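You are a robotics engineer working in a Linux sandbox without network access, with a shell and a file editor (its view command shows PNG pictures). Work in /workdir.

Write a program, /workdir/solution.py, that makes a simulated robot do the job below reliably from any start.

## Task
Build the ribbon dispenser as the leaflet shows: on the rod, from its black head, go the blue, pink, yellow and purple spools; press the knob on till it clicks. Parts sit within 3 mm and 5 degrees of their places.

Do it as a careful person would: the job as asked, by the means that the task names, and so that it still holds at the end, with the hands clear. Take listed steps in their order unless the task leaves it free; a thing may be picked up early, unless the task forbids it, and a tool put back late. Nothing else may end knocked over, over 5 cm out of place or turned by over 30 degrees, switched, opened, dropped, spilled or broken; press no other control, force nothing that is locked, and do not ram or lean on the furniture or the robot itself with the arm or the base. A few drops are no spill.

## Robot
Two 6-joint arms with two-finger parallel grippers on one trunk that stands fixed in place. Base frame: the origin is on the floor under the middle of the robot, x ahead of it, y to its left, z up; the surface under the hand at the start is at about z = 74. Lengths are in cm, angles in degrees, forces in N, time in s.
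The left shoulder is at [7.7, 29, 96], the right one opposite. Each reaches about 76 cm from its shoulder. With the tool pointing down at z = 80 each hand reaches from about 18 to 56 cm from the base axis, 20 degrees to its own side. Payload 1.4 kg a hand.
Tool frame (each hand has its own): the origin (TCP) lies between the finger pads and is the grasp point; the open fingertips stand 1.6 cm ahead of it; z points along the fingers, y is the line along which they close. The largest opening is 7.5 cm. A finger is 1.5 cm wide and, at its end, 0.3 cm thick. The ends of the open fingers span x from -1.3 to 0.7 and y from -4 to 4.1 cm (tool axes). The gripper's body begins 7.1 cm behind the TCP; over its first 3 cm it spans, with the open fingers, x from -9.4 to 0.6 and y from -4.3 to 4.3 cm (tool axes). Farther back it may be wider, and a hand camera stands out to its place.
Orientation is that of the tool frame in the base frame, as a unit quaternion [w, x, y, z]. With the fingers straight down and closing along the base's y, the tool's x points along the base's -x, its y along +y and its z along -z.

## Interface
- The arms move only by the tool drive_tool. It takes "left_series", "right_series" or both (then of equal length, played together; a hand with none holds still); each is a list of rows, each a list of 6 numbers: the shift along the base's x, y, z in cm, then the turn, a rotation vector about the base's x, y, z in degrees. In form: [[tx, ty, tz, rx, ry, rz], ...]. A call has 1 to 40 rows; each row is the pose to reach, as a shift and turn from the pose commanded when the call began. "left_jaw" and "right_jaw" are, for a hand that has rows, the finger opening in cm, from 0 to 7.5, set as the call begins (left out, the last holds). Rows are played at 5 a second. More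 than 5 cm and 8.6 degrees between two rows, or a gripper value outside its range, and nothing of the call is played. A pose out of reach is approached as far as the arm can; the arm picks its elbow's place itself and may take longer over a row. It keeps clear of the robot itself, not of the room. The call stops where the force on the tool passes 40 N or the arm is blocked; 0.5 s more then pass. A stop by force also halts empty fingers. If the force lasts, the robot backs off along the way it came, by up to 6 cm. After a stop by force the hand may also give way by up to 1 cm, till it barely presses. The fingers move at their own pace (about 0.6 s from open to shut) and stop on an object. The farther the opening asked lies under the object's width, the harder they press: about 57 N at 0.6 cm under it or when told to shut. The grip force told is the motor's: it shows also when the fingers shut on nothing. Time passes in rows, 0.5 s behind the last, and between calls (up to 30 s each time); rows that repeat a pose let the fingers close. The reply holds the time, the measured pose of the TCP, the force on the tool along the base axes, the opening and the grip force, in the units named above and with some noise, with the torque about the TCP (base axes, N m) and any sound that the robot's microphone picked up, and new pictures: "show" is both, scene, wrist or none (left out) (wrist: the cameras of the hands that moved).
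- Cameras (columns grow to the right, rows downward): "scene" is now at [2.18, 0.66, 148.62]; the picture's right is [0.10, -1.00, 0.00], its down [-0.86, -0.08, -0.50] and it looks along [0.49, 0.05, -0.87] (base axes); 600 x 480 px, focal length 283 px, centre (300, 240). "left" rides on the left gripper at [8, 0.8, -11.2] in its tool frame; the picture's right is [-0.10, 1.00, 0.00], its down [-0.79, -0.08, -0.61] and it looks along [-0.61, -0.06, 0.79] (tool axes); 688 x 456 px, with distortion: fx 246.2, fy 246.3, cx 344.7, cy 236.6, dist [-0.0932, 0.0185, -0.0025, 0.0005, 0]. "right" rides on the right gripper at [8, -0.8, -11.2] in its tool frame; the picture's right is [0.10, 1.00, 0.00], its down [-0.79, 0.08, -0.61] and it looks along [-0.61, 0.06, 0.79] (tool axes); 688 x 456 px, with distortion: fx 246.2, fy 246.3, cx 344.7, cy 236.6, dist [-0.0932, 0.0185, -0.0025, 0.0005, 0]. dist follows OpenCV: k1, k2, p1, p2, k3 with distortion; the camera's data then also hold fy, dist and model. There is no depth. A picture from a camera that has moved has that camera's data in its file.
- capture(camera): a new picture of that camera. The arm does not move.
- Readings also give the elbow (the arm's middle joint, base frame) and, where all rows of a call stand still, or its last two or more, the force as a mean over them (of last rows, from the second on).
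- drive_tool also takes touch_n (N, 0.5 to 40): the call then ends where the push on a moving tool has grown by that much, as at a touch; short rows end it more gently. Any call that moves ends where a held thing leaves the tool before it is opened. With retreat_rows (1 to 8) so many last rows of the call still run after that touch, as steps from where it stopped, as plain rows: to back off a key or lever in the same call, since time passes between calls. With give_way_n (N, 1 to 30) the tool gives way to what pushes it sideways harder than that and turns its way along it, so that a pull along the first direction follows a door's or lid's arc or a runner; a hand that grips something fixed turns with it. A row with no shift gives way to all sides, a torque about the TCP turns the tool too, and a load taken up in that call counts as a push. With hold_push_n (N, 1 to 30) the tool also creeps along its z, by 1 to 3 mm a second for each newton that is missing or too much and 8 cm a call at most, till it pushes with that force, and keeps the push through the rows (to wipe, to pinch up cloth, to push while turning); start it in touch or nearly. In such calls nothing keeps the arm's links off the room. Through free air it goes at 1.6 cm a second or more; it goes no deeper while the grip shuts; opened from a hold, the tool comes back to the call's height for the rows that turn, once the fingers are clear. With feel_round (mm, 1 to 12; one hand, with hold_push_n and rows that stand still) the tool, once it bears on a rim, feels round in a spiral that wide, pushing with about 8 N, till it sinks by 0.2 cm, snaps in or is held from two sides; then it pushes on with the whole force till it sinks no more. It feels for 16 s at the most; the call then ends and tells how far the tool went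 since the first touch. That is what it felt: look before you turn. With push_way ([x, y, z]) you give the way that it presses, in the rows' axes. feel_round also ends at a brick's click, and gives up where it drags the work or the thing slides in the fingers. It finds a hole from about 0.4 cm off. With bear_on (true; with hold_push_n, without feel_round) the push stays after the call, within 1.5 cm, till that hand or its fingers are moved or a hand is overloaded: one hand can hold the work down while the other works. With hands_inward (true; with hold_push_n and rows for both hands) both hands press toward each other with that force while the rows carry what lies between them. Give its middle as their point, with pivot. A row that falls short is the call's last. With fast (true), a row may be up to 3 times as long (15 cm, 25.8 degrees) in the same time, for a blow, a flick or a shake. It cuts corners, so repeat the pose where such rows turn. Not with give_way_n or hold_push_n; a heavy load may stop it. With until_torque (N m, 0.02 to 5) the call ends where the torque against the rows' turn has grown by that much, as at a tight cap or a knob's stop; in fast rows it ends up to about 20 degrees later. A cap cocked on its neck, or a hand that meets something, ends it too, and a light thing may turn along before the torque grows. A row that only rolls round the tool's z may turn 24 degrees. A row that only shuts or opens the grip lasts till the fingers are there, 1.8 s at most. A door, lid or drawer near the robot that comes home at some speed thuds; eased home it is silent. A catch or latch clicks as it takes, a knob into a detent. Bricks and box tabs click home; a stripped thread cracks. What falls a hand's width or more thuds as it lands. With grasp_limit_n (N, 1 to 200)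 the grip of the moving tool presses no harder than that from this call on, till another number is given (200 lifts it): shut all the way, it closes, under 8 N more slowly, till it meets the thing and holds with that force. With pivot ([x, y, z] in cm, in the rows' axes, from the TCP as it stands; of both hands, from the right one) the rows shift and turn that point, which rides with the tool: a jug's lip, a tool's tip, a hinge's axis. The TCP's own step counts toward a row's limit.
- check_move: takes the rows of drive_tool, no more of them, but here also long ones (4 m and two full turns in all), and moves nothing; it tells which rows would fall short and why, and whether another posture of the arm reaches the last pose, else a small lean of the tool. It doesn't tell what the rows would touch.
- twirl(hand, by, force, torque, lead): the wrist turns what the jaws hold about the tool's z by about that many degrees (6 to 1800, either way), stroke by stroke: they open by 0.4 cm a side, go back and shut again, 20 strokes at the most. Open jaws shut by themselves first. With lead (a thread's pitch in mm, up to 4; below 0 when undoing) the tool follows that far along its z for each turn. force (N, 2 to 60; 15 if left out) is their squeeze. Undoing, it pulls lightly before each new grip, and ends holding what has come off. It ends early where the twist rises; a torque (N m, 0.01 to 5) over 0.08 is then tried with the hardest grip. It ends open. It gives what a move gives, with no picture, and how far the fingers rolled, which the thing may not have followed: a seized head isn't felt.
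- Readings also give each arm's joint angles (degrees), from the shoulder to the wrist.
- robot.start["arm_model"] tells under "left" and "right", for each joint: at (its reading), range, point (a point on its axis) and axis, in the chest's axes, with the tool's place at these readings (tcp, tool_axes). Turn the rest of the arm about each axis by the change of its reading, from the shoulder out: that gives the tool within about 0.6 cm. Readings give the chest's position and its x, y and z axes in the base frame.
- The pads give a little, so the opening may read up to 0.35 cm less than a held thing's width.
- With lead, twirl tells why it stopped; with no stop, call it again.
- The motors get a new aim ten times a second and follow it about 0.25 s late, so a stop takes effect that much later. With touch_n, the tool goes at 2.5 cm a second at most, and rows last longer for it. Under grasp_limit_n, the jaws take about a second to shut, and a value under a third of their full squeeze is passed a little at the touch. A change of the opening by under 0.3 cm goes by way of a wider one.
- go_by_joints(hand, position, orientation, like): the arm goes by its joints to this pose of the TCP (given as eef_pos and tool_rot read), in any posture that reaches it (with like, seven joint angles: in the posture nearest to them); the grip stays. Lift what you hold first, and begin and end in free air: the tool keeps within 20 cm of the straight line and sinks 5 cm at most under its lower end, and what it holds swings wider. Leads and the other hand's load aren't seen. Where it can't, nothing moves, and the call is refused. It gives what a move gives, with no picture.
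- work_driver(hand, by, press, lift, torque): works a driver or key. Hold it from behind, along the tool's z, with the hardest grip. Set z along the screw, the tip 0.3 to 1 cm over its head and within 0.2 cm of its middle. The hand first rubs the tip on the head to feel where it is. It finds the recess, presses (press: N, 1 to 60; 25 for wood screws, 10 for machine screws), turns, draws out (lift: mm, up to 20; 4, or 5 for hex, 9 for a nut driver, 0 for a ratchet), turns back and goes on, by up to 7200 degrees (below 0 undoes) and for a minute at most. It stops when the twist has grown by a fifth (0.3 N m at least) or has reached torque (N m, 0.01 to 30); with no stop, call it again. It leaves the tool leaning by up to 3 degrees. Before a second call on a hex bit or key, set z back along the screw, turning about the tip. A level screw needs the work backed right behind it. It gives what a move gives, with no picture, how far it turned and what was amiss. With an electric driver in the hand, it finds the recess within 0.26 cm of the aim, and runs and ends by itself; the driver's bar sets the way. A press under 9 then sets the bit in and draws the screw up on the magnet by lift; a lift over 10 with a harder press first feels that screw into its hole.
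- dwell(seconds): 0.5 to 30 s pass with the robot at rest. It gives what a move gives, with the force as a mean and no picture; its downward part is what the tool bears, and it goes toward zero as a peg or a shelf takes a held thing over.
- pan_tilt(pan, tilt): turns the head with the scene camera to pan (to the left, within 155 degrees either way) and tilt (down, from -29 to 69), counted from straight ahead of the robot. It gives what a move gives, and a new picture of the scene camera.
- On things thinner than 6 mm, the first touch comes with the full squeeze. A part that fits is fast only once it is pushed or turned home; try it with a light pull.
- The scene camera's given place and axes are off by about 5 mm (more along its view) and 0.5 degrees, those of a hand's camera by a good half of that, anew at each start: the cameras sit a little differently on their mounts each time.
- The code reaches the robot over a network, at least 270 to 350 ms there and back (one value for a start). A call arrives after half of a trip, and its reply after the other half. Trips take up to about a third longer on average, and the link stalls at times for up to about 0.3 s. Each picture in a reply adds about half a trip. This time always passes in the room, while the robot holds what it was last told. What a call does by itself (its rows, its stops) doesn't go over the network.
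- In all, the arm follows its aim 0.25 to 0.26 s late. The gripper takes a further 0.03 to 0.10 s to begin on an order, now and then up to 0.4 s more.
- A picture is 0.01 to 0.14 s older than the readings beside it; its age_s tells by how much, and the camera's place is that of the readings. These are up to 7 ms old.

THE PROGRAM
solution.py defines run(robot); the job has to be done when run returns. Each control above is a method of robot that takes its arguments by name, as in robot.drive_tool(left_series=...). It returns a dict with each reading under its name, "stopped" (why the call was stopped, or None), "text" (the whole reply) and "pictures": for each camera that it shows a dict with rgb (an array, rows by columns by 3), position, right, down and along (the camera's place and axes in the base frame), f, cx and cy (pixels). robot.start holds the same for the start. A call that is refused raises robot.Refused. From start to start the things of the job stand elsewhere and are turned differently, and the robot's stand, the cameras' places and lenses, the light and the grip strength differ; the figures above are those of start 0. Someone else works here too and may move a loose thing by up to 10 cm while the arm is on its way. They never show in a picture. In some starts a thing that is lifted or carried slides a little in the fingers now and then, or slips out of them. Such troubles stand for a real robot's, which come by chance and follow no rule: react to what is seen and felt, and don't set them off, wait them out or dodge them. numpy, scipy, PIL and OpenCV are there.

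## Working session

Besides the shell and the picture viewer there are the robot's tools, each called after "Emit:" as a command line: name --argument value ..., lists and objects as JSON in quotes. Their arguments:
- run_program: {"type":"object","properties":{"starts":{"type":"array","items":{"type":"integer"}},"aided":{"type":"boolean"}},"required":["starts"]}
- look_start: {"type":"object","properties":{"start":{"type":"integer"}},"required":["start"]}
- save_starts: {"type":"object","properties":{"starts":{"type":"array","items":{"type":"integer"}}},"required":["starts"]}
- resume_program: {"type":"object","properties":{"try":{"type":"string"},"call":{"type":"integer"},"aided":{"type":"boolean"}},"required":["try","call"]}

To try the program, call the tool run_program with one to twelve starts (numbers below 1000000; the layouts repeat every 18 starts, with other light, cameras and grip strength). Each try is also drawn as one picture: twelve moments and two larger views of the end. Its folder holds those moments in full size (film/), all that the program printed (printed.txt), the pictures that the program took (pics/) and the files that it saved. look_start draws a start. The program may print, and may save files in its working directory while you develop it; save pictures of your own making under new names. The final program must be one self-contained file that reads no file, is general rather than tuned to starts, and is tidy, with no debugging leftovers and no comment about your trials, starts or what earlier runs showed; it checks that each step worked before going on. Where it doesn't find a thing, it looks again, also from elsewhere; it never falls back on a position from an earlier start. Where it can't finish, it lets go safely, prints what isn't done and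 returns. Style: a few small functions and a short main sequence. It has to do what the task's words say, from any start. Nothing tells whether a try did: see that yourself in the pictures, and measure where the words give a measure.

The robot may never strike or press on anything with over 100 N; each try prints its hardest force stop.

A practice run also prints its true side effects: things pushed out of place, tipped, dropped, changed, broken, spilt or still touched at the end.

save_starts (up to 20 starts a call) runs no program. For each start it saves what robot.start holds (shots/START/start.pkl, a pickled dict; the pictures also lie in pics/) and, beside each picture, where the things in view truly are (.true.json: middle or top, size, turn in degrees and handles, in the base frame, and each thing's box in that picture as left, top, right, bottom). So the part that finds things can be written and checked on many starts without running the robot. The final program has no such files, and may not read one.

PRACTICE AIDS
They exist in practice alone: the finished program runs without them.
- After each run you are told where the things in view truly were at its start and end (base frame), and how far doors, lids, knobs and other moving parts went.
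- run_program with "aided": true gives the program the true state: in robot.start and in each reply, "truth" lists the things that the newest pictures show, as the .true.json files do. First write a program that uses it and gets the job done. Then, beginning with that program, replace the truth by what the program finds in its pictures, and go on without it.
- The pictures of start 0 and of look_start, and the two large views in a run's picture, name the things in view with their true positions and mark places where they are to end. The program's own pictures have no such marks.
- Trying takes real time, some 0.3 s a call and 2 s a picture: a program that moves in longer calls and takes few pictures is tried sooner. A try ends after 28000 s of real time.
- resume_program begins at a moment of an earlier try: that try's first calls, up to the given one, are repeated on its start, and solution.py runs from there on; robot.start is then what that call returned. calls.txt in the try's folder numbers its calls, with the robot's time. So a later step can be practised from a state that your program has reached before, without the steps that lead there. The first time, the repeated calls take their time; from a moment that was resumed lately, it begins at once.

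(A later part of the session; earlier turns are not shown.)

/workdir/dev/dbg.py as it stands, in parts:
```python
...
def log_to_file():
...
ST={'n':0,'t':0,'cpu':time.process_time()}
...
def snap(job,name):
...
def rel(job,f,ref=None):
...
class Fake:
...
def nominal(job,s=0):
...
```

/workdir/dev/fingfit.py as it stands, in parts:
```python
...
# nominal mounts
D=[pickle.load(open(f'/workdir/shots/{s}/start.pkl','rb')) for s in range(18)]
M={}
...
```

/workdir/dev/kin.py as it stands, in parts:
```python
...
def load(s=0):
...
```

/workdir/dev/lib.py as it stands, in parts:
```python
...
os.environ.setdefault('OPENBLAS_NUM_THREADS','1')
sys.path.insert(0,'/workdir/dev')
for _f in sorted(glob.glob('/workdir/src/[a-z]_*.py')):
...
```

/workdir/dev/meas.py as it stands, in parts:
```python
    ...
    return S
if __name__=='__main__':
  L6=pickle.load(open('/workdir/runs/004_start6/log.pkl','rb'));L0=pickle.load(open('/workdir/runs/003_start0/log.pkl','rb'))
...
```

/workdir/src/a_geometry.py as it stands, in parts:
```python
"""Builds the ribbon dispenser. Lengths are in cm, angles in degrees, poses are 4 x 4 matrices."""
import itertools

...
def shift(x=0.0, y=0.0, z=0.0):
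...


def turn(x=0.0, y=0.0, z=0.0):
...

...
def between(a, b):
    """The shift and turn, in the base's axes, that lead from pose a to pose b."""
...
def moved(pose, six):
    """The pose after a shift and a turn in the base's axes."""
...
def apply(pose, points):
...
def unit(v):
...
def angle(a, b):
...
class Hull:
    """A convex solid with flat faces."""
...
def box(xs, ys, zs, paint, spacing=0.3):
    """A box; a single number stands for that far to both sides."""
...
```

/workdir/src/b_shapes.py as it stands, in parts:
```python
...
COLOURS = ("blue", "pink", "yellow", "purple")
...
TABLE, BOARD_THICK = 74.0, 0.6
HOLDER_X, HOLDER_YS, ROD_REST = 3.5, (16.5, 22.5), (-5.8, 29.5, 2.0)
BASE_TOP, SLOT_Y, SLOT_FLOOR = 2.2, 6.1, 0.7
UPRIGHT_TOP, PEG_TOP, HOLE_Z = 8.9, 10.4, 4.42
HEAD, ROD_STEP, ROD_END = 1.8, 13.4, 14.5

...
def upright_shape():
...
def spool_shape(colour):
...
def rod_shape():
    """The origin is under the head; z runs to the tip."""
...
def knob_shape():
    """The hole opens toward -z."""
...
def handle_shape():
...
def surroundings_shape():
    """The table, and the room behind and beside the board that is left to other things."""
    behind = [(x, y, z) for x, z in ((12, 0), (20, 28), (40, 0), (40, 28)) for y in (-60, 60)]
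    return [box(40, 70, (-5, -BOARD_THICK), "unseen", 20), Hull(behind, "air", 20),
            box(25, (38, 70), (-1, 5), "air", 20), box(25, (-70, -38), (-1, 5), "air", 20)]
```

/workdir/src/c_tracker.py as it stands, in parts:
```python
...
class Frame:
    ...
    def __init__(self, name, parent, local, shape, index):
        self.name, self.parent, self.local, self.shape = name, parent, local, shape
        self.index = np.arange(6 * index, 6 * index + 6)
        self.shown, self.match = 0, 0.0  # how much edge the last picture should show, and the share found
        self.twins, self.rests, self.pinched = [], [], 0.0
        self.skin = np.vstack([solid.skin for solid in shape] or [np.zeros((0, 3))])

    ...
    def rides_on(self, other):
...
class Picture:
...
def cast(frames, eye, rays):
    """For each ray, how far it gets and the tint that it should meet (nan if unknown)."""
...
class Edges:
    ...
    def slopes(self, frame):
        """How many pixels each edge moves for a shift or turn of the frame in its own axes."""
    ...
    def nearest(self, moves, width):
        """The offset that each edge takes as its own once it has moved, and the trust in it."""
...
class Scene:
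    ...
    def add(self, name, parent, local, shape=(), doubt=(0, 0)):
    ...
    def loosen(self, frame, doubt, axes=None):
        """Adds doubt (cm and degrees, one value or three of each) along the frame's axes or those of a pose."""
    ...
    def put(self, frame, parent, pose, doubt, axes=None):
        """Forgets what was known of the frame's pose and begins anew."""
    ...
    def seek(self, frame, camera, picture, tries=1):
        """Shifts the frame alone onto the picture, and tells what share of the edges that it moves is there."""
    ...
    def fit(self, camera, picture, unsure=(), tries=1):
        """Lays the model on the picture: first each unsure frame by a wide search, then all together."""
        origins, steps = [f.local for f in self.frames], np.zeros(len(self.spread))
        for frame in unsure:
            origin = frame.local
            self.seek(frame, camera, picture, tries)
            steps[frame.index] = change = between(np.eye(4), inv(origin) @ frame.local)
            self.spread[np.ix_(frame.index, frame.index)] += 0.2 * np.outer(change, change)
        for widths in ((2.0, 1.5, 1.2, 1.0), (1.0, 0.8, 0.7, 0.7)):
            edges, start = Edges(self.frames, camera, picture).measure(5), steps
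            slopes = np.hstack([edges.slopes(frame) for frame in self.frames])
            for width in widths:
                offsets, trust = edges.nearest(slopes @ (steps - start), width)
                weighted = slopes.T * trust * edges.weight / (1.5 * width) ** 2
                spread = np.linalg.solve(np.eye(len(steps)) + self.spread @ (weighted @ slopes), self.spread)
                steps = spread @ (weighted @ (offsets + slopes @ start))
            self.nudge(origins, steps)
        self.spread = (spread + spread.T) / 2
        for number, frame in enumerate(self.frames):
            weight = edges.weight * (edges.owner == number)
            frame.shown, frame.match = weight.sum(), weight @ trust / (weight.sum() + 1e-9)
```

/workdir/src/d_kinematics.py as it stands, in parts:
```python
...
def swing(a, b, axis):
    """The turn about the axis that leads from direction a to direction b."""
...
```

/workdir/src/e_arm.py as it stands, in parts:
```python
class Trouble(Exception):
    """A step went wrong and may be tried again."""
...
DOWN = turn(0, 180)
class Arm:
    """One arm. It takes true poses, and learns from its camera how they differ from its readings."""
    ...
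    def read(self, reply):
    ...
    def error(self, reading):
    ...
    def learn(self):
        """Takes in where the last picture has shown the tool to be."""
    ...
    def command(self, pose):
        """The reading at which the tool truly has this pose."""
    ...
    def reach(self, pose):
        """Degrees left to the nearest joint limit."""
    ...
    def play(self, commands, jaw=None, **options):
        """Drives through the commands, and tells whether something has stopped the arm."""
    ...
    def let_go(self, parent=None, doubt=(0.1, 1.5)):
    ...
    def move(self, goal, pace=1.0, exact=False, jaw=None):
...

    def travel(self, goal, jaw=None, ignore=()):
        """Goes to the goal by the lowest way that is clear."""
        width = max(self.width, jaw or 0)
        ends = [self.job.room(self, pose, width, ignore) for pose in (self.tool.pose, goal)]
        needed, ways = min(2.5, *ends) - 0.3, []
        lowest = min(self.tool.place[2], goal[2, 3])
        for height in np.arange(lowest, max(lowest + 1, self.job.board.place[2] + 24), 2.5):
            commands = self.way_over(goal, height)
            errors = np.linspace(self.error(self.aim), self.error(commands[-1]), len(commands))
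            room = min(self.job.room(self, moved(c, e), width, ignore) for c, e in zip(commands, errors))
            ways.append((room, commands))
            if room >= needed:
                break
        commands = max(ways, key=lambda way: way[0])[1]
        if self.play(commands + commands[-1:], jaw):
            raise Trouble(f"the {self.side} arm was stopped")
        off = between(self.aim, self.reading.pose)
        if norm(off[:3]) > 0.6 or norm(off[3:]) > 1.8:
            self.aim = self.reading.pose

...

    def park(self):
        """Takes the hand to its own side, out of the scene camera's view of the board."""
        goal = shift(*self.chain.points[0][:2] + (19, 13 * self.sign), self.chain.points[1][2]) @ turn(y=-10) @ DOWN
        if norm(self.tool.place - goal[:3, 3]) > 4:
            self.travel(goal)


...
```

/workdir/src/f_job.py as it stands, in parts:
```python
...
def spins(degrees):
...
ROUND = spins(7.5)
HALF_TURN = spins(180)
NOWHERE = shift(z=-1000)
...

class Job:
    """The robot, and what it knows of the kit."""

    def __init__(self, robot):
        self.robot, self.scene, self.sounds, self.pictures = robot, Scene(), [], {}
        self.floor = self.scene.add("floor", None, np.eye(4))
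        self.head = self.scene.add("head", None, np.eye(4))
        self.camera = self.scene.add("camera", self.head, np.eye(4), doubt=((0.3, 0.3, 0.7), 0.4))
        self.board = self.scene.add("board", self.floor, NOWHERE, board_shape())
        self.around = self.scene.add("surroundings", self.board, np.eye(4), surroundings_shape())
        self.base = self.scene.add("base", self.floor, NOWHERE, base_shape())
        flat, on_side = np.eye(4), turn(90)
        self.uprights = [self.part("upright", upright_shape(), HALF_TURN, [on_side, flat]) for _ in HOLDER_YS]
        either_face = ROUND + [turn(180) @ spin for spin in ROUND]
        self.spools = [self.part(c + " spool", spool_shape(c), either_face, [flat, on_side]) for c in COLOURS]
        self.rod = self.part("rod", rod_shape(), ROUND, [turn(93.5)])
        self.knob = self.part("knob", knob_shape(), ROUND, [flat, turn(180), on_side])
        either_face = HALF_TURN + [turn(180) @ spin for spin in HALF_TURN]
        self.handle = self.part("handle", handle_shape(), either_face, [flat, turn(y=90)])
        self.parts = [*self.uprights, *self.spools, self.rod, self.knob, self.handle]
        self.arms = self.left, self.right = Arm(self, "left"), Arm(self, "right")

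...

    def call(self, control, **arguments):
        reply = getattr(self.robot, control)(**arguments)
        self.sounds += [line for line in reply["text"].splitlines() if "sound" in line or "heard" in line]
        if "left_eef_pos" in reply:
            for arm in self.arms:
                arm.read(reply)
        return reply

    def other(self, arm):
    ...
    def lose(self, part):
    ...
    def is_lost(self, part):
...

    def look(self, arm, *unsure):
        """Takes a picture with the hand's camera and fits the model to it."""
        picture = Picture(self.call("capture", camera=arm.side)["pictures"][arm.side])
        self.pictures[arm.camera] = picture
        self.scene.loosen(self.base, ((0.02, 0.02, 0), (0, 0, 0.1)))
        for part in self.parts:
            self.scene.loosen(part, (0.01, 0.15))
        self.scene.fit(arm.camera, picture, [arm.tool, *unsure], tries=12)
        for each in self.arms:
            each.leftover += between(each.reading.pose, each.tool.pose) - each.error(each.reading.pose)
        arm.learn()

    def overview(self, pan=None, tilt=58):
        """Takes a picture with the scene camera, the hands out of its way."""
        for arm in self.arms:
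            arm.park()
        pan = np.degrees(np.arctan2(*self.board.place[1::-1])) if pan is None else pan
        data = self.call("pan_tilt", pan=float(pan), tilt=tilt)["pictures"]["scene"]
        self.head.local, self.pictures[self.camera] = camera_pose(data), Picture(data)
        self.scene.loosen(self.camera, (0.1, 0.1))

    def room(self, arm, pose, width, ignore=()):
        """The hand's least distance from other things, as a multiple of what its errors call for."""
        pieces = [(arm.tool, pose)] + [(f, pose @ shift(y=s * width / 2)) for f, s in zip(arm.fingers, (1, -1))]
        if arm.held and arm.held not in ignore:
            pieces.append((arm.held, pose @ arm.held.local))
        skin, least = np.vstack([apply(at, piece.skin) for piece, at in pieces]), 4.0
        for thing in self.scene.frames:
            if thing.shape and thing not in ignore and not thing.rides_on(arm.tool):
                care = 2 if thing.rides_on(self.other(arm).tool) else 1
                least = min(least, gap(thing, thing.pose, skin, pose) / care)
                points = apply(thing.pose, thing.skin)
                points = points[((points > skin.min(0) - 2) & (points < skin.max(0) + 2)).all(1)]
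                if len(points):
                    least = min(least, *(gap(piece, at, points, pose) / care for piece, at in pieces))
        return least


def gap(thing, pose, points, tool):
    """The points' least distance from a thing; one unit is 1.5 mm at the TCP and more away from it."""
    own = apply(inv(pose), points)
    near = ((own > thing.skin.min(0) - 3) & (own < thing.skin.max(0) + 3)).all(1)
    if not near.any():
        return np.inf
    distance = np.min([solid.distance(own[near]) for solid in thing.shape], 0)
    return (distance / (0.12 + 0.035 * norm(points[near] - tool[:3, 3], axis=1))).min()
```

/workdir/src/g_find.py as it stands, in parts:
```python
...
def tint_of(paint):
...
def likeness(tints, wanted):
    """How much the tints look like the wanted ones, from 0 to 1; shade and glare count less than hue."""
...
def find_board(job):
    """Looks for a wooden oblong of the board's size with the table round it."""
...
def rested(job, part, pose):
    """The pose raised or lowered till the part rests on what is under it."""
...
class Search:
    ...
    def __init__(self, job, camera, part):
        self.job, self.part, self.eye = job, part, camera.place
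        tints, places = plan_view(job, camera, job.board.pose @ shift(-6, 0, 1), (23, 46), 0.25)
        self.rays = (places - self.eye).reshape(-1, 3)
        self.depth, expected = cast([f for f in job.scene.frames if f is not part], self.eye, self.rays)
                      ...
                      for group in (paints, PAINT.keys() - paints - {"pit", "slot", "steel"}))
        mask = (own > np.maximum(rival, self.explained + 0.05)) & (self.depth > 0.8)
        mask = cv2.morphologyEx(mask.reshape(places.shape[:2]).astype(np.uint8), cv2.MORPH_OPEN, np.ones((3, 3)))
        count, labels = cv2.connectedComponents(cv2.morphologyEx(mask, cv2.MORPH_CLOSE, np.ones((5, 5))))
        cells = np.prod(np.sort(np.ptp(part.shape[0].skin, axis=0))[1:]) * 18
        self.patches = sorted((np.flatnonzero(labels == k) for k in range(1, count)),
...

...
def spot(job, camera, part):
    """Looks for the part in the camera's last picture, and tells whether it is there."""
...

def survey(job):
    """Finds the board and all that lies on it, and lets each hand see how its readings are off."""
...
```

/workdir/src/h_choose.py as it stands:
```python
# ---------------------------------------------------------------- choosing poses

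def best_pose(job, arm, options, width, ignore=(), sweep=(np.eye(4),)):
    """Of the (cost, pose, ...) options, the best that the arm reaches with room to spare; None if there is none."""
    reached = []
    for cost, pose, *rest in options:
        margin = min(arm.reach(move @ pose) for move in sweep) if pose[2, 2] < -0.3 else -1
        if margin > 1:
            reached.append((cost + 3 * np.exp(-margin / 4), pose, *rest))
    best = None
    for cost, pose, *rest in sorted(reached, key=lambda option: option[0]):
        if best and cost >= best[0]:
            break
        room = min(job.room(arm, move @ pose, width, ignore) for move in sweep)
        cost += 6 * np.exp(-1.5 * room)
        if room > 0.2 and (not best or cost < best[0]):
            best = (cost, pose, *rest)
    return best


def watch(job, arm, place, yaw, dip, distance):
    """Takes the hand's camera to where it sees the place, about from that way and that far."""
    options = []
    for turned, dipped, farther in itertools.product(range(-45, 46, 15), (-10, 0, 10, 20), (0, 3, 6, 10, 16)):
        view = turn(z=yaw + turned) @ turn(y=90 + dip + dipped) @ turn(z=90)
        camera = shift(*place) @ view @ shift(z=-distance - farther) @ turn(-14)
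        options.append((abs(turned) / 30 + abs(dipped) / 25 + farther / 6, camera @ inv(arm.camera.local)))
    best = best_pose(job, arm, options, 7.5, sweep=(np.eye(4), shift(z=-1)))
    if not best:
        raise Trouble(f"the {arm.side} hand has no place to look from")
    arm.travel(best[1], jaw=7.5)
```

```bash
cd /workdir; python - <<'E'
p='src/g_find.py';s=open(p).read()
s=s.replace('''        mask = (own > np.maximum(rival, self.explained + 0.05)) & (self.depth > 0.8)
''','''        mask = (own > np.maximum(rival, self.explained + 0.05)) & (self.depth > 0.8)
        for colour in set(COLOURS) - paints:
            self.explained = np.maximum(self.explained, likeness(self.tints, tint_of(colour)))
''')
i=s.index('def survey')
s=s[:i]+'''def find(job, thing):
    """Looks for a lost thing with the scene camera, and then from near by with the hands' cameras."""
    job.overview()
    job.scene.fit(job.camera, job.pictures[job.camera], [job.camera])
    views = [(thing.place, 0)] if spot(job, job.camera, thing) else []
    views += [(apply(job.board.pose, (x, y, 0)), yaw) for x, yaw in ((0, 0), (-10, 40)) for y in (-20, 20, -3, 3)]
    for place, yaw in views:
        arm = job.left if place[1] > job.board.place[1] else job.right
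        job.other(arm).park()
        watch(job, arm, [place], -yaw * arm.sign, 55, 25)
        job.look(arm)
        if spot(job, arm.camera, thing):
            job.scene.fit(arm.camera, job.pictures[arm.camera])
            return
    if job.is_lost(thing):
        raise Trouble(f"the {thing.name} was not found")


def survey(job):
    """Finds the board and all that lies on it, and lets each hand see how its readings are off."""
    find_board(job)
    for thing in [job.base, *job.parts]:
        spot(job, job.camera, thing)
    job.scene.fit(job.camera, job.pictures[job.camera])
    for arm in job.arms:
        for y, yaw in ((8, 50), (18, 0)):
            watch(job, arm, [apply(job.board.pose, (0, y * arm.sign, 0))], -yaw * arm.sign, 50, 29)
            job.look(arm)
        for thing in [job.base, *job.parts]:
            if job.is_lost(thing) or (thing in job.parts and thing.shown > 40):
                spot(job, arm.camera, thing)
        job.scene.fit(arm.camera, job.pictures[arm.camera])
        arm.park()
'''
open(p,'w').write(s)

p='src/f_job.py';s=open(p).read()
i=s.index('        flat, on_side =');j=s.index('    def call(')
s=s[:i]+'''        flat, on_side, over, across = np.eye(4), turn(90), turn(180), turn(z=90)
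        self.uprights = [self.part("upright", upright_shape(), HALF_TURN, [on_side, flat],
                                   grips(1.0, shift(z=7), (10, 20, 0, 30, 40, 48))
                                   + grips(5.0, shift(z=6.5) @ across, (52, 60, -42), 1.5, 3)) for _ in HOLDER_YS]
        self.spools = [self.part(colour + " spool", spool_shape(colour), ROUND + [over @ spin for spin in ROUND],
                                 [flat, on_side], grips(5.2, flat, (48, 51, 45), 0.9) + grips(5.2, flat, (-40,), 1.0, 1)
                                 + grips(5.2, flat, (100, 108, 92, 116, 123), 0.7)) for colour in COLOURS]
        self.rod = self.part("rod", rod_shape(), ROUND, [turn(93.5)], grips(2.38, shift(z=-1.1), (134, 138, 130), 0.1))
        self.knob = self.part("knob", knob_shape(), ROUND, [flat, over, on_side],
                              grips(2.4, shift(z=0.4), (-38, -42, -34, 48), 0.75) + grips(2.4, flat, (140, -132), 1.3, 2))
        self.handle = self.part("handle", handle_shape(), HALF_TURN + [over @ spin for spin in HALF_TURN],
                                [flat, turn(y=90)], grips(2.0, shift(z=-0.35) @ across, (15, 0, 30, 40, -15), 1.75))
        self.parts = [*self.uprights, *self.spools, self.rod, self.knob, self.handle]
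        self.arms = self.left, self.right = Arm(self, "left"), Arm(self, "right")

    def part(self, name, shape, twins, rests, ways_to_grip):
        """A loose part, with the turns that leave it looking the same and the ways in which it can lie."""
        part = self.scene.add(name, self.floor, NOWHERE, shape)
        part.twins, part.rests, part.grips = twins, rests, ways_to_grip
        return part

'''+s[j:]
s=s.replace('''

class Job:''','''
Grip = collections.namedtuple("Grip", "cost tool width")


def grips(width, at, tilts, back=0.0, cost=0.0):
    """Grips of a part, the best first: tilted about the line on which the fingers close, and drawn back."""
    return [Grip(cost + 0.25 * k, at @ turn(y=-tilt) @ DOWN @ shift(z=-back), width) for k, tilt in enumerate(tilts)]


class Job:''')
s=s.replace("def room(self, arm, pose, width, ignore=()):","def room(self, arm, pose, width, ignore=(), slack=0.0):")
s=s.replace("if thing.shape and thing not in ignore and not thing.rides_on(arm.tool):","if thing.shape and not any(thing.rides_on(frame) for frame in (arm.tool, *ignore)):")
s=s.replace("skin, pose) / care","skin, pose, slack) / care").replace("points, pose) / care","points, pose, slack) / care")
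s=s.replace("def gap(thing, pose, points, tool):","def gap(thing, pose, points, tool, slack):").replace("for solid in thing.shape], 0)\n","for solid in thing.shape], 0) - slack\n")
s=s.replace("skin.min(0) - 2) & (points < skin.max(0) + 2)","skin.min(0) - 3) & (points < skin.max(0) + 3)")
i=s.index('    def look(');j=s.index('    def overview')
s=s[:i]+'''    def look(self, arm, *unsure):
        """Takes a picture with the hand's camera, fits the model to it and follows up what is not as expected."""
        picture = self.pictures[arm.camera] = Picture(self.call("capture", camera=arm.side)["pictures"][arm.side])
        self.scene.loosen(self.base, ((0.02, 0.02, 0), (0, 0, 0.1)))
        for part in self.parts:
            self.scene.loosen(part, (0.01, 0.15))
        self.scene.fit(arm.camera, picture, [arm.tool, *unsure], tries=12)
        if (self.board.shown * self.board.match + self.base.shown * self.base.match
                < 0.25 * (self.board.shown + self.base.shown) - 5):
            self.scene.put(arm.tool, arm.reading, moved(arm.reading.pose, arm.error(arm.reading.pose)), (0.7, 3))
            raise Trouble(f"the {arm.side} camera does not show what it should")
        for thing in [self.base, *self.parts]:
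            if thing.shown > 30 and thing.match < 0.3:
                self.follow_up(arm.camera, thing)
        for each in self.arms:
            each.leftover += between(each.reading.pose, each.tool.pose) - each.error(each.reading.pose)
        arm.learn()

    def follow_up(self, camera, thing):
        """Looks for a thing that is not where it was: first close by, and then all over the picture."""
        scene, picture, before = self.scene, self.pictures[camera], (thing.local, self.scene.spread.copy())
        lying = thing.parent is self.board
        middle = thing.parent.pose if thing.parent.name.endswith("hand") else shift(*apply(thing.pose, thing.skin.mean(0)))
        scene.loosen(thing, ((0.8, 0.8, 0), (0, 0, 8)) if thing is self.base else (0.5, 8), middle)
        if scene.seek(thing, camera, picture, tries=8) > 0.5 or (lying and spot(self, camera, thing)):
            scene.fit(camera, picture)
        else:
            thing.local, scene.spread = before

'''+s[j:]
open(p,'w').write(s)
p='src/a_geometry.py';s=open(p).read()
s=s.replace("import itertools","import collections\nimport itertools")
open(p,'w').write(s)
p='src/c_tracker.py';s=open(p).read()
s=s.replace("self.twins, self.rests, self.pinched = [], [], 0.0","self.twins, self.rests, self.grips, self.pinched = [], [], [], 0.0")
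s=s.replace("for widths in ((2.0, 1.5, 1.2, 1.0), (1.0, 0.8, 0.7, 0.7)):","for widths in ((2.5, 2.0, 1.5, 1.2, 1.0), (1.2, 1.0, 0.8, 0.7, 0.7)):")
open(p,'w').write(s)
p='src/b_shapes.py';s=open(p).read()
s=s.replace('''    return [box(40, 70, (-5, -BOARD_THICK), "unseen", 20), Hull(behind, "air", 20),
            box(25, (38, 70), (-1, 5), "air", 20), box(25, (-70, -38), (-1, 5), "air", 20)]''','''    return [box(40, 70, (-5, -BOARD_THICK), "unseen", 20), Hull(behind, "air", 20),
            box(25, (-70, -38), (-1, 4.5), "air", 20)]''')
open(p,'w').write(s)

p='src/e_arm.py';s=open(p).read()
i=s.index('    def travel(');j=s.index('    def park')
s=s[:i]+'''    def travel(self, goal, jaw=None):
        """Goes to the goal: straight up, across by the joints at the lowest height that is clear, and down."""
        ends, ways = (self.aim, self.command(goal)), []
        lowest = min(end[2, 3] for end in ends)
        for height in np.arange(lowest, max(lowest + 1, self.job.board.place[2] + 25), 2.0):
            up, down = ([self.chain.nearest(shift(z=z) @ end) for z in np.linspace(0, max(height - end[2, 3], 0), 6)]
                        for end in ends)
            across = self.by_joints([up[-1], down[-1]])
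            room = min(self.job.room(self, moved(c, self.error(c)), max(self.width, jaw or 0), slack=1.0) for c in across)
            ways.append((room, self.by_joints(up) + across + self.by_joints(down[::-1])))
            if room > 1.5:
                break
        if self.play(max(ways, key=lambda way: way[0])[1], jaw):
            raise Trouble(f"the {self.side} arm was stopped")
        off = between(self.aim, self.reading.pose)
        if norm(off[:3]) > 1.0 or norm(off[3:]) > 2.5:
            self.aim = self.reading.pose

    def by_joints(self, stops):
        """Commands that lead through these sets of joint angles, and slow down toward both ends."""
        lengths = [0]
        for a, b in zip(stops, stops[1:]):
            speeds = [self.chain.slopes(joints) @ (b - a) for joints in (a, (a + b) / 2, b)]
            lengths.append(lengths[-1] + 1e-6 + max(max(norm(s[:3]) / 2.0, norm(s[3:]) / 5.5) for s in speeds))
        even = np.linspace(0, 1, int(lengths[-1]) + (4 if lengths[-1] > 0.01 else 2))[1:]
        eased = (even - 0.06 * np.sin(2 * np.pi * even)) * lengths[-1]
        return [self.chain.pose(np.array([np.interp(at, lengths, joint) for joint in np.transpose(stops)])) for at in eased]

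'''+s[j:]
open(p,'w').write(s)

open('src/h_choose.py','w').write('''# ---------------------------------------------------------------- choosing poses

Hold = collections.namedtuple("Hold", "cost pose arm grip")


def drawn_up(pose, far):
    """The tool drawn upward as far as that goes without moving along the line on which the fingers close."""
    return shift(*far * unit(Z - pose[2, 1] * pose[:3, 1])) @ pose


def best_pose(job, arm, options, width, ignore=(), rises=(0,), extra=lambda pose: 0):
    """Of the (cost, pose) options, the best that the arm reaches with room to spare; None if there is none."""
    reached = []
    for cost, pose in options:
        margin = arm.reach(pose) if pose[2, 2] < -0.3 else -1
        if margin > 0.5:
            margin = min(margin, arm.reach(drawn_up(pose, rises[-1])) + 2)
            reached += [(cost + 3 * np.exp(-margin / 4), pose)] * int(margin > 0.5)
    best = None
    for cost, pose in sorted(reached, key=lambda option: option[0]):
        if best and cost >= best[0]:
            break
        room = job.room(arm, pose, width, ignore)
        if room > 0.3:
            room = min(job.room(arm, drawn_up(pose, rise), width, ignore) for rise in rises)
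            cost += 6 * np.exp(-1.5 * room) + extra(pose)
            if room > 0.3 and (not best or cost < best[0]):
                best = cost, pose
    return best


def watch(job, arm, places, yaw, dip, distance):
    """Takes the hand's camera to where it sees the places, about from that way and that far."""
    def hidden(pose):
        eye = (pose @ arm.camera.local)[:3, 3]
        others = [frame for frame in job.scene.frames if not frame.rides_on(arm.tool)]
        crowded = 2 * np.exp(-job.room(arm, pose, 0, slack=1.0))
        return crowded + 4 * np.mean(cast(others, eye, np.array(places) - eye)[0] < 0.97)

    options = []
    for turned, dipped, farther, (below, aside) in itertools.product(
            range(-45, 46, 15), (-12, 0, 12, 24), (0, 3, 6, 10, 16), ((14, 0), (26, 0), (8, 28), (8, -28))):
        view = turn(z=yaw + turned) @ turn(y=90 + dip + dipped) @ turn(z=90)
        camera = shift(*np.mean(places, 0)) @ view @ shift(z=-distance - farther) @ turn(-below) @ turn(y=aside)
        options.append((abs(turned) / 30 + abs(dipped) / 25 + farther / 6 + abs(aside) / 60 + abs(below - 14) / 40,
                        camera @ inv(arm.camera.local)))
    best = best_pose(job, arm, options, 0, rises=(0, -1), extra=hidden)
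    if not best:
        raise Trouble(f"the {arm.side} hand has no place to look from")
    arm.travel(best[1], jaw=0.6)


def holds(job, part, pose, only=None):
    """The best way for each hand and grip to hold the part at that pose, where there is one."""
    found = {}
    for arm, number in only or itertools.product(job.arms, range(len(part.grips))):
        grip = part.grips[number]
        tools = [pose @ twin @ grip.tool for twin in part.twins]
        best = best_pose(job, arm, [(grip.cost + 2 * abs(tool[2, 1]), tool) for tool in tools], grip.width + 1.6,
                         (part, job.other(arm).tool), (0, 2, 5))
        if best:
            found[arm, number] = Hold(*best, arm, grip)
    return found


def stopover(job, part, starts, ends):
    """Where to lay the part down for a new grip: the holds to pick it, to lay it down and to take it again."""
    best, others = (np.inf,), [thing for thing in [job.board, job.base, *job.parts] if thing is not part]
    places = sorted((apply(job.board.pose, (x, y, 0)) for x in (-6.5, -3, 1, 5) for y in range(-30, 31, 3)),
                    key=lambda place: norm(place - part.place) + norm(place - job.base.place) / 2)
    tried = 0
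    for place, rest, yaw in itertools.product(places, part.rests, spins(30)):
        pose = rested(job, part, shift(*place) @ yaw @ rest @ shift(*-part.skin.mean(0)))
        points = apply(pose, part.skin)
        level = np.c_[points[:, :2], np.full(len(points), place[2] + 1.1)]
        if points[:, 2].min() > place[2] + 0.1 or min(gap(thing, thing.pose, level, pose, 1.0) for thing in others) < 0:
            continue
        seconds = holds(job, part, pose, ends)
        for (a, down), (b, up) in itertools.product(holds(job, part, pose, starts).items() if seconds else (),
                                                    seconds.items()):
            cost = starts[a].cost + down.cost + up.cost + ends[b].cost + 6 * (not same_pinch(down, up))
            best = min(best, (cost, starts[a], down, up, ends[b]), key=lambda way: way[0])
        tried += bool(seconds)
        if best[0] < 3 + tried / 8:
            break
    if len(best) == 1:
        raise Trouble(f"there is no way to grip the {part.name}")
    return best[1:]


def same_pinch(a, b):
    """Whether one hold turns into the other by a swing about the line on which the fingers close."""
    return a.arm is b.arm and angle(a.pose[:3, 1], b.pose[:3, 1]) < 25
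''')
E
cat > /tmp/p.py <<'E'
import sys; sys.path.insert(0,'/workdir/dev')
from dbg import *
LAY={0:(45,0),1:(55,-10),2:(50,-10),3:(50,0),5:(55,5),6:(40,5),7:(50,10),8:(45,-5),10:(40,10),13:(40,10),17:(45,10)}
def mk(s):
    job=Job(Fake(pickle.load(open(f'/workdir/shots/{s}/start.pkl','rb'))))
    job.scene.put(job.board,job.floor,shift(LAY[s][0]-3.5,LAY[s][1],74.6),(0,0))
    for f,p in zip([job.base]+job.parts,nominal(job,s)):job.scene.put(f,job.board,job.board.pose@p,(.1,1))
    for a in job.arms:a.reading.local=shift(26,43*a.sign,96)@DOWN
    return job
def d(h):return f'{h.arm.side[0]} {h.cost:.1f} z{h.pose[:3,2].round(1)}'.replace('0.','.')
if __name__=='__main__':
  for s in map(int,sys.argv[1:]):
    job=mk(s);print('--',s)
    G=[shift(0,-6.1,.7),shift(0,6.1,.7)]+[shift(0,y,5.12)@turn(90) for y in (4.05,1.35,-1.35,-4.05)]+[shift(0,6.6,5.12)@turn(90),shift(0,-7.7,5.12)@turn(90),shift(0,0,10.2)]
    for f,g in zip(job.parts,G):
        t=time.time();g=job.base.pose@g
        st,en=holds(job,f,f.pose),holds(job,f,g)
        both=sorted((st[k].cost+en[k].cost,k[1],d(st[k]),d(en[k])) for k in st if k in en)
        if both:r=both[0][1:]
        elif not st or not en:r=('NONE',len(st),len(en))
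        else:
            try:w=stopover(job,f,st,en);r=[d(h) for h in w]+[str(apply(inv(job.board.pose),w[1].pose[:3,3]).round(0))]
            except Trouble:r='NO STOP'
        print(f.name[:6],*r,'%.0fs'%(time.time()-t))
        job.scene.put(f,job.base,g,(0,0))
E
python /tmp/p.py 0 1 5 > /tmp/o1 & python /tmp/p.py 13 3 7; wait; cat /tmp/o1
```

```text
-- 13
uprigh 0 l .0 z[ .2  .  -1. ] l .0 z[ .2  .  -1. ] 0s
uprigh 0 l .0 z[ .2  .  -1. ] l .0 z[ .2  .  -1. ] 0s
blue s 0 l .6 z[ .7 -.3 -.7] l .1 z[ .  -.7 -.7] 3s
pink s r .6 z[-.1  .7 -.7] r .3 z[ .3 -.6 -.7] r .3 z[-.2  .3 -1. ] r .7 z[ .1  .3 -.9] [ -3. -14.   3.] 10s
yellow l .9 z[ .8 -.1 -.6] l 2.2 z[ .7  .1 -.7] l .9 z[ .  -.1 -1. ] l .7 z[-. -. -1.] [  4. -15.   3.] 19s
purple 3 r 1.7 z[ .4 -.5 -.8] r 1.1 z[-.   .8 -.6] 3s
rod NONE 0 0 0s
knob 0 r 1.7 z[ .5 -.3 -.8] r .5 z[-.   .8 -.6] 3s
handle 0 l 1.2 z[-.  -.3 -1. ] l .0 z[-.  -.3 -1. ] 0s
-- 3
uprigh 4 l 1.0 z[ .6  .  -.8] l 1.1 z[ .6  .  -.8] 0s
uprigh 1 l .3 z[ .3  .  -.9] l .3 z[ .3  .  -.9] 0s
blue s r .9 z[ .6  .5 -.6] r 2.5 z[ .1 -.6 -.8] r 1.1 z[ .   .5 -.8] r 1.5 z[ .   .5 -.8] [  5. -23.   3.] 23s
pink s r 1.8 z[ .5 -.4 -.8] r 1.0 z[ .7 -.4 -.6] r .0 z[ .2 -.1 -1. ] r .9 z[ .3  .2 -1. ] [ -4. -15.   3.] 11s
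yellow r .9 z[ .8 -.2 -.6] r 1.8 z[ .1  .6 -.8] r .6 z[-.  -.2 -1. ] r .7 z[ .1  .2 -1. ] [  5. -16.   3.] 11s
purple 0 r .6 z[ .5 -.5 -.7] r .5 z[-.   .7 -.7] 2s
rod NONE 3 0 0s
knob 0 r 1.7 z[ .6 -.2 -.8] r .5 z[-.   .8 -.6] 2s
handle 2 l 3.9 z[-.  -.5 -.9] l 1.2 z[-.  -.5 -.9] 0s
-- 7
uprigh 1 l .3 z[ .3  .  -.9] l .4 z[ .3  .  -.9] 0s
uprigh 0 l .0 z[ .2  .  -1. ] l .1 z[ .2  .  -1. ] 0s
blue s 0 l .8 z[ .7 -.3 -.7] l .1 z[ .  -.7 -.7] 2s
pink s l 1.7 z[ .6  .2 -.8] l 1.0 z[ .7 -.4 -.6] l .3 z[ .3 -.2 -1. ] l .3 z[-.  -.3 -1. ] [ -4. -15.   3.] 10s
yellow l .9 z[ .8 -.2 -.6] l 2.2 z[ .7  .1 -.7] l 1.9 z[ .1 -.2 -1. ] l 1.5 z[ .  . -1.] [  4. -15.   3.] 31s
purple 3 r 1.7 z[ .4 -.5 -.8] r 1.1 z[-.   .8 -.6] 3s
rod NONE 0 0 0s
knob 0 r 1.7 z[-.2  .6 -.8] r .5 z[-.   .8 -.6] 2s
handle 0 l 1.1 z[-.  -.3 -1. ] l .4 z[-.  -.3 -1. ] 0s
-- 0
uprigh 1 l .3 z[ .3  .  -.9] l 1.2 z[ .3  .  -.9] 0s
uprigh 0 l .0 z[ .2  .  -1. ] l .1 z[ .2  .  -1. ] 0s
blue s 1 l 3.0 z[ .3 -.7 -.6] l 1.0 z[ .  -.6 -.8] 2s
pink s l .6 z[ .5 -.6 -.7] l 2.1 z[ .7  .1 -.7] l 1.0 z[-.  -.3 -1. ] l .2 z[-.  -.2 -1. ] [ -4. -15.   3.] 15s
yellow r .9 z[ .3  .7 -.6] r 1.8 z[ .1  .6 -.8] r .8 z[-. -. -1.] r .9 z[ .1  .  -1. ] [  5. -16.   3.] 15s
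purple 0 r .6 z[ .5 -.6 -.7] r .7 z[-.   .7 -.7] 3s
rod NONE 3 0 0s
knob 0 r 1.7 z[-.2  .6 -.8] r .5 z[-.   .8 -.6] 2s
handle 0 l 1.1 z[-.  -.3 -1. ] l .5 z[-.  -.3 -1. ] 0s
-- 1
uprigh 5 r 1.5 z[ .7  .  -.7] r 1.3 z[ .7  .  -.7] 0s
uprigh 4 l 1.0 z[ .6  .  -.8] l 1.4 z[ .6  .  -.8] 0s
blue s r .9 z[ .8  .1 -.6] r 1.3 z[ .2  .6 -.8] r .3 z[ .1 -.2 -1. ] r 2.8 z[ .1  .2 -1. ] [  5. -22.   3.] 16s
pink s r .9 z[ .6 -.5 -.6] r 1.0 z[ .1 -.6 -.8] r .0 z[ .   .2 -1. ] r .8 z[ .3  .2 -1. ] [ -7. -14.   3.] 16s
yellow r .9 z[ .7  .3 -.6] r 2.0 z[ .1  .6 -.8] r .6 z[ .1 -.2 -1. ] r .6 z[ .1  .2 -1. ] [  5. -16.   3.] 8s
purple 0 r .6 z[ .6  .5 -.7] r .2 z[-.   .7 -.7] 2s
rod NONE 3 0 0s
knob 0 r 1.7 z[ .   .6 -.8] r .6 z[-.   .8 -.6] 2s
handle 4 r 3.6 z[ .   .3 -1. ] r 2.2 z[ .   .3 -1. ] 0s
-- 5
uprigh 4 l 1.0 z[ .6  .  -.8] l 1.1 z[ .6  .  -.8] 0s
uprigh 1 l .3 z[ .3  .  -.9] l .6 z[ .3  .  -.9] 0s
blue s r .9 z[ .8  .2 -.6] r 3.8 z[ .3 -.6 -.7] r 1.0 z[ .   .5 -.8] r 4.0 z[ .3  .5 -.8] [ -7. -29.   3.] 41s
pink s l .6 z[ .5 -.5 -.7] l 1.3 z[ .7  .2 -.7] l 2.2 z[-.  -.3 -1. ] l .8 z[ .3 -.2 -1. ] [ -4. -15.   3.] 21s
yellow r .9 z[ .7  .3 -.6] r 1.8 z[ .1  .6 -.8] r 1.3 z[ .1 -.2 -1. ] r 2.4 z[ .4  .2 -.9] [  5. -16.   3.] 23s
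purple 0 r .6 z[ .6 -.4 -.7] r 1.4 z[-.   .7 -.7] 3s
rod NONE 2 0 0s
knob 0 r 1.7 z[-.2  .6 -.8] r .6 z[-.   .8 -.6] 2s
handle N O   S T O P 4s
```

```bash
cd /workdir; cat > /tmp/q.py <<'E'
import sys; sys.path.insert(0,'/tmp')
from p import *
for s in (13,17,7,6):
    job=mk(s);print(s)
    for z in (-1.3,4,7):
        o=[]
        for phi in (-30,-15,0,15,30,44):
            g=grips(2.4,shift(z=z),(90+phi,),.8)[0]
            m=[(job.left.reach(T),T[2,1]) for T in (job.rod.pose@t@g.tool for t in ROUND) if T[2,2]<0 and abs(T[2,1])<.4]
            o.append('%.0f(%.1f)/%.0f'%(*max(m),min(m,key=lambda m:abs(m[1]))[0]))
        print('  ',z,*o)
E
python /tmp/q.py
```

```text
13
   -1.3 32(-0.0)/32 23(-0.4)/22 16(-0.4)/12 9(-0.4)/2 1(-0.4)/-9 -7(-0.4)/-21
   4 44(-0.1)/38 34(-0.0)/34 25(-0.4)/24 17(-0.4)/13 9(-0.4)/1 -0(-0.4)/-12
   7 47(-0.1)/41 40(-0.1)/36 31(-0.0)/31 22(-0.4)/20 14(-0.4)/8 4(-0.4)/-6
17
   -1.3 31(0.3)/31 24(-0.4)/23 18(-0.4)/15 11(-0.4)/6 4(-0.4)/-4 -4(-0.4)/-16
   4 43(0.1)/42 34(0.1)/34 25(-0.4)/25 19(-0.4)/16 11(-0.4)/5 3(-0.4)/-7
   7 48(-0.0)/48 40(0.1)/39 31(0.1)/31 23(-0.4)/22 15(-0.4)/11 7(-0.4)/-1
7
   -1.3 31(0.4)/30 24(-0.3)/24 19(-0.4)/17 12(-0.4)/9 4(-0.3)/-1 -4(-0.3)/-11
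   4 42(0.4)/40 33(0.4)/33 25(-0.3)/25 19(-0.3)/17 11(-0.3)/8 2(-0.3)/-3
   7 48(0.3)/45 39(0.3)/38 31(0.4)/30 23(-0.3)/22 15(-0.3)/13 7(-0.3)/2
6
   -1.3 43(-0.1)/37 34(-0.0)/34 25(-0.4)/24 17(-0.4)/13 8(-0.4)/0 -1(-0.4)/-13
   4 47(-0.1)/44 44(-0.1)/38 35(-0.1)/35 26(-0.4)/25 17(-0.4)/13 7(-0.4)/-1
   7 49(-0.0)/49 48(-0.1)/41 41(-0.1)/36 32(-0.0)/32 22(-0.4)/21 13(-0.4)/7
```

```bash
cd /workdir; python - <<'E'
p='src/f_job.py';s=open(p).read()
s=s.replace('''[turn(93.5)], grips(2.38, shift(z=-1.1), (134, 138, 130), 0.1))''','''[turn(93.5)],
                             grips(2.38, shift(z=-1.3), (134, 138, 130, 105, 90, 70), 0.8))''')
s=s.replace('''                                [flat, turn(y=90)], grips(2.0, shift(z=-0.35) @ across, (15, 0, 30, 40, -15), 1.75))''','''                                [flat, turn(y=90)], grips(2.0, shift(z=-0.25) @ across, (15, 0, -15), 1.65)
                                + grips(2.0, shift(z=-0.05) @ across, (30, 42), 1.65, 0.5)
                                + grips(2.0, shift(y=-3, z=-0.05) @ across, (30, 42), 1.65, 1.5))''')
open(p,'w').write(s)
p='src/h_choose.py';s=open(p).read()
s=s.replace("def best_pose(job, arm, options, width, ignore","def best_pose(job, arm, options, widths, ignore")
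s=s.replace("room = job.room(arm, pose, width, ignore)\n","room = job.room(arm, pose, widths[0], ignore)\n").replace("width, ignore) for rise in rises)","width, ignore) for rise in rises for width in widths)")
s=s.replace("options, 0, rises","options, [0.6], rises")
s=s.replace('''for tool in tools], grip.width + 1.6,
                         (part,''','''for tool in tools],
                         (grip.width - 0.3, grip.width + 1.6), (part,''')
s=s.replace("if best[0] < 3 + tried / 8:","if best[0] < 3.5 + tried / 6:")
open(p,'w').write(s)
p='src/b_shapes.py';s=open(p).read()
s=s.replace("HEAD, ROD_STEP","AXIS_Z, SPOOL_YS = SLOT_FLOOR + HOLE_Z, (4.08, 1.36, -1.36, -4.08)\nHEAD, ROD_STEP",1)
open(p,'w').write(s)
open('src/i_handle.py','w').write('''# ---------------------------------------------------------------- handling parts

def nearest(part, goal):
    """Of the poses in which the part looks as it does at the goal, the one that takes the least turn."""
    now = part.pose
    pose = max((goal @ twin for twin in part.twins), key=lambda twin: np.sum(twin[:3, :3] * now[:3, :3]))
    return pose @ turn(z=swing(pose[:3, 0], now[:3, 0], pose[:3, 2])) if len(part.twins) > 4 else pose


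def miss(part, goal):
    """The shift and turn that would take the part to the goal."""
    return between(part.pose, nearest(part, goal))


def is_at(part, goal, length, degrees):
    off = miss(part, goal)
    return norm(off[:3]) < length and norm(off[3:]) < degrees


def close_on(job, part, hold, rises):
    """Brings the open fingers round the part, looking on the way, and shuts them."""
    arm, planned = hold.arm, part.pose
    for rise in (*rises, None):
        job.look(arm, part)
        off = between(planned, part.pose)
        if norm(off[:3]) > 1.0 or norm(off[3:]) > 14 or (part.shown > 12 and part.match < 0.3):
            if part.match < 0.3:
                job.lose(part)
            raise Trouble(f"the {part.name} is no longer where it was")
        goal = drawn_up(part.pose @ inv(planned) @ hold.pose, rise or 0)
        if norm(goal[:3, 3] - arm.tool.place) > 0.12:
            arm.move(goal, 0.7, exact=not rise)
    arm.grip(0)
    if abs(arm.width - hold.grip.width + 0.2) > 0.55:
        arm.grip(hold.grip.width + 1.6)
        raise Trouble(f"the fingers missed the {part.name}")
    centred = shift(*arm.tool.pose[:3, 1] * ((arm.tool.place - goal[:3, 3]) @ arm.tool.pose[:3, 1]))
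    job.scene.put(part, arm.tool, centred @ part.pose, ((0.15, 0.05, 0.15), (1, 3, 1)), arm.tool.pose)
    arm.held, part.pinched = part, arm.width


def pick(job, part, hold):
    job.other(hold.arm).park()
    hold.arm.travel(drawn_up(hold.pose, 5), jaw=hold.grip.width + 1.6)
    close_on(job, part, hold, [0])


def carry(job, arm, goal):
    """Takes the held part to a pose of the tool, and sees how it sits in the fingers there."""
    arm.travel(goal)
    job.scene.loosen(arm.held, ((0.25, 0.02, 0.25), (0.5, 5, 0.5)), arm.tool.pose)
    job.look(arm, arm.held)


def align(job, arm, frame, local, length, degrees, eyes=None):
    """Moves the held part to a pose in that frame, again and again till the hands' cameras show it there."""
    part = arm.held
    for _ in range(4):
        arm.move(nearest(part, frame.pose @ local) @ inv(part.local), 0.5, exact=True)
        job.scene.loosen(part, ((0.05, 0, 0.05), (0, 1, 0)), arm.tool.pose)
        for eye in eyes or [arm]:
            job.look(eye, *([part] if eye is arm else [arm.tool, part]))
        if is_at(part, frame.pose @ local, length, degrees):
            break


def release(arm, parent):
    """Opens the fingers a little, and leaves the part on what is under it."""
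    arm.let_go(parent)
    arm.grip(arm.width + 1.3)


def withdraw(arm):
    arm.move(drawn_up(arm.tool.pose, 5), 0.6)


def regrip(job, part, first, down, up):
    """Picks the part up, lays it down in another way and takes it again."""
    lying = down.pose @ inv(down.grip.tool)
    pick(job, part, first)
    carry(job, down.arm, shift(z=2) @ down.pose)
    for height in (0.4, 0):
        align(job, down.arm, job.floor, shift(z=height) @ lying, 0.3, 4)
    release(down.arm, job.board)
    if same_pinch(down, up):
        up.arm.move(up.pose, 1.0)
        close_on(job, part, up, [])
    else:
        withdraw(down.arm)
        pick(job, part, up)


def fetch(job, part, local, rise):
    """Takes the part to that far above its place in the base, and tells which hand holds it."""
    for thing in (job.base, part):
        if job.is_lost(thing):
            find(job, thing)
    planned = job.base.pose
    starts, ends = holds(job, part, part.pose), holds(job, part, planned @ local)
    both = min(starts.keys() & ends.keys(), key=lambda key: starts[key].cost + ends[key].cost, default=None)
    if both:
        pick(job, part, starts[both])
        end = ends[both]
    else:
        *way, end = stopover(job, part, starts, ends)
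        regrip(job, part, *way)
    carry(job, end.arm, shift(z=rise) @ job.base.pose @ inv(planned) @ end.pose)
    return end.arm
''')
open('src/j_steps.py','w').write('''# ---------------------------------------------------------------- the leaflet's steps

def set_upright(job, part, home):
    arm = fetch(job, part, home, 3.5)
    helper = job.other(arm)
    foot = apply(job.base.pose @ home, [(x, -0.6 * arm.sign, 2.5) for x in (-2.5, 0, 2.5)])
    watch(job, helper, foot, 60 * arm.sign, 35, 20)
    job.look(helper, arm.tool, part)
    align(job, arm, job.base, shift(z=2.7) @ home, 0.15, 1.5, [arm, helper])
    align(job, arm, job.base, shift(z=1.7) @ home, 0.05, 0.6, [arm, helper])
    arm.play([arm.aim] * 3, hold_push_n=8, feel_round=2, push_way=[0, 0, -1])
    for eye in (arm, helper):
        job.look(eye, part)
    print("miss", miss(part, job.base.pose @ home))
    release(arm, job.base)
    withdraw(arm)
    job.look(helper, part)
    print("miss", miss(part, job.base.pose @ home))


def set_spool(job, part, home):
    arm = fetch(job, part, home, 7.5)
    for rise in (5.4, 1.0, 0):
        align(job, arm, job.base, shift(z=rise) @ home, 0.12, 1.5)
    release(arm, job.base)
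    withdraw(arm)
    job.look(arm, part)
    print("miss", miss(part, job.base.pose @ home))
''')
p='dev/dbg.py';s=open(p).read()
s+='''
_play=Arm.play
def play(self,commands,jaw=None,**o):
    try:return _play(self,commands,jaw,**o)
    finally:print(f"  [{ST['n']}] {self.side[0]} {sys._getframe(1).f_code.co_name} {len(commands)} t{ST['t']:.0f} lag",between(commands[-1],self.reading.pose),'w%.2f'%self.width,self.force.round(0))
Arm.play=play
def traced(name,after=None):
    f=getattr(lib,name)
    def g(*a,**k):
        print(name,*[getattr(x,'name',getattr(x,'side','')) for x in a]);r=f(*a,**k)
        if after:after(r,*a)
        return r
    setattr(lib,name,g);globals()[name]=g
for _n in ('pick','regrip','find','set_upright','set_spool','watch'):traced(_n)
traced('spot',lambda r,job,cam,f:print('   ',r,'%.2f'%f.score,rel(job,f,job.board)))
_is_at=lib.is_at
def is_at(part,goal,l,d):
    print('      miss',part.name[:6],miss(part,goal));return _is_at(part,goal,l,d)
lib.is_at=is_at
_fu=Job.follow_up
def fu(self,cam,f):
    p=f.pose;m=f.match;_fu(self,cam,f);print('  FOLLOW',f.name,'%.0f %.2f %.2f'%(f.shown,m,f.match),between(p,f.pose))
Job.follow_up=fu
'''
open(p,'w').write(s)
E
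cat > solution.py <<'E'
import sys; sys.path.insert(0,'/workdir/dev')
from dbg import *
def run(robot):
    log_to_file()
    job=Job(robot)
    survey(job)
    snap(job,'survey.pkl')
    for k,(u,y) in enumerate(zip(sorted(job.uprights,key=lambda u:u.place[1]),(-6.1,6.1))):
        set_upright(job,u,shift(0,y,SLOT_FLOOR));snap(job,f'up{k}.pkl')
E
python /tmp/p.py 0 1 5 > /tmp/o1 & python /tmp/p.py 13 7 | grep -v uprigh; wait; grep -v uprigh /tmp/o1
```

```text
-- 13
blue s r .9 z[ .7 -.3 -.6] r 1.1 z[ .2  .6 -.8] l 3.0 z[ .4 -.  -.9] l .7 z[-. -. -1.] [  5. -22.   3.] 42s
pink s l 1.7 z[ .6  .2 -.8] l 1.0 z[ .4 -.7 -.6] l .0 z[ .1 -.2 -1. ] l .3 z[-.  -.2 -1. ] [ -3. -14.   3.] 10s
yellow l .9 z[ .8 -.1 -.6] l 2.9 z[ .5  .4 -.8] l .8 z[-.1 -.2 -1. ] l .6 z[-.  -.2 -1. ] [  5. -12.   3.] 16s
purple NONE 8 0 4s
rod l 1.2 z[-. -. -1.] l 1.6 z[-.1  .  -1. ] l .5 z[ .5 -.4 -.8] l 1.1 z[-.  -.7 -.7] [-6. 34.  2.] 4s
knob 0 r 1.7 z[ .5 -.3 -.8] r .5 z[-.   .8 -.6] 4s
handle 0 l 1.2 z[-.  -.3 -1. ] l .0 z[-.  -.3 -1. ] 1s
-- 7
blue s r .9 z[ .8 -.2 -.6] r 1.0 z[ .2  .6 -.8] r 3.9 z[-.   .8 -.6] r 1.7 z[ .1  .8 -.6] [  5. -22.   3.] 40s
pink s l 1.7 z[ .6  .2 -.8] l 1.1 z[ .4 -.7 -.6] l .7 z[ .2 -.1 -1. ] l .4 z[-.  -.2 -1. ] [ -3. -14.   3.] 10s
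yellow l .9 z[ .8 -.2 -.6] l 2.2 z[ .7  .1 -.7] l 4.1 z[-.  -.3 -1. ] l .8 z[ .1 -.2 -1. ] [  4. -15.   3.] 24s
purple NONE 8 0 4s
rod l 1.1 z[-.  -.3 -1. ] l .8 z[ .2 -.  -1. ] l .1 z[ .6 -.  -.8] l 1.1 z[-.  -.7 -.7] [-14.  30.   2.] 1s
knob 0 r 1.7 z[-.2  .6 -.8] r .5 z[-.   .8 -.6] 3s
handle 0 l 1.1 z[-.  -.3 -1. ] l .4 z[-.  -.3 -1. ] 1s
-- 0
blue s r .9 z[ .6  .5 -.6] r 1.0 z[ .2  .6 -.8] r 3.3 z[-.   .8 -.6] r 1.3 z[-.   .8 -.6] [  5. -22.   3.] 36s
pink s l .6 z[ .5 -.6 -.7] l 2.1 z[ .7  .1 -.7] l 1.0 z[-.  -.3 -1. ] l .5 z[-.  -.2 -1. ] [ -4. -15.   3.] 12s
yellow r .9 z[ .3  .7 -.6] r 1.8 z[-.1  .6 -.8] r .8 z[ .2 -.4 -.9] r 3.8 z[ .   .4 -.9] [  1. -16.   3.] 26s
purple NONE 7 0 4s
rod 0 l 1.2 z[-.1 -.7 -.7] l 1.1 z[-.  -.7 -.7] 1s
knob 0 r 1.7 z[-.2  .6 -.8] r .5 z[-.   .8 -.6] 4s
handle 0 l 1.1 z[-.  -.3 -1. ] l .5 z[-.  -.3 -1. ] 1s
-- 1
blue s r .9 z[ .8  .1 -.6] r 1.3 z[ .2  .6 -.8] r .3 z[ .1 -.2 -1. ] r 6.0 z[ .1 -.2 -1. ] [  5. -22.   3.] 19s
pink s r .9 z[ .6 -.5 -.6] r 1.0 z[ .1 -.6 -.8] r .0 z[ .   .2 -1. ] r 1.8 z[ .1 -.2 -1. ] [ -7. -14.   3.] 15s
yellow r .9 z[ .7  .3 -.6] r 2.0 z[ .1  .6 -.8] r .6 z[ .1 -.2 -1. ] r 1.4 z[ .1 -.2 -1. ] [  5. -16.   3.] 8s
purple NONE 4 0 3s
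rod 0 l .0 z[-.  -.7 -.7] l 1.7 z[ .1 -.7 -.7] 1s
knob 0 r 1.7 z[ .   .6 -.8] r .6 z[-.   .8 -.6] 3s
handle 4 r 2.3 z[ .   .7 -.7] r 1.4 z[ .   .7 -.7] 1s
-- 5
blue s r .9 z[ .8  .2 -.6] r 1.0 z[ .2  .6 -.8] r 3.6 z[-.   .8 -.6] r 1.8 z[ .2  .8 -.6] [  5. -22.   3.] 28s
pink s l .6 z[ .5 -.5 -.7] l 1.3 z[ .7  .2 -.7] l 2.2 z[-.  -.3 -1. ] l 1.1 z[ .3 -.2 -1. ] [ -4. -15.   3.] 16s
yellow l 1.0 z[ .8 -.2 -.6] l 2.5 z[ .7  .1 -.7] l 3.2 z[ .  -.4 -.9] l 1.3 z[ .3 -.2 -1. ] [  0. -15.   3.] 22s
purple NONE 7 0 3s
rod 2 l 1.7 z[-.1 -.6 -.8] l 1.7 z[-.  -.6 -.8] 1s
knob 0 r 1.7 z[-.2  .6 -.8] r .6 z[-.   .8 -.6] 3s
handle 4 l 2.3 z[-.  -.7 -.7] l 1.8 z[-.  -.7 -.7] 1s
```

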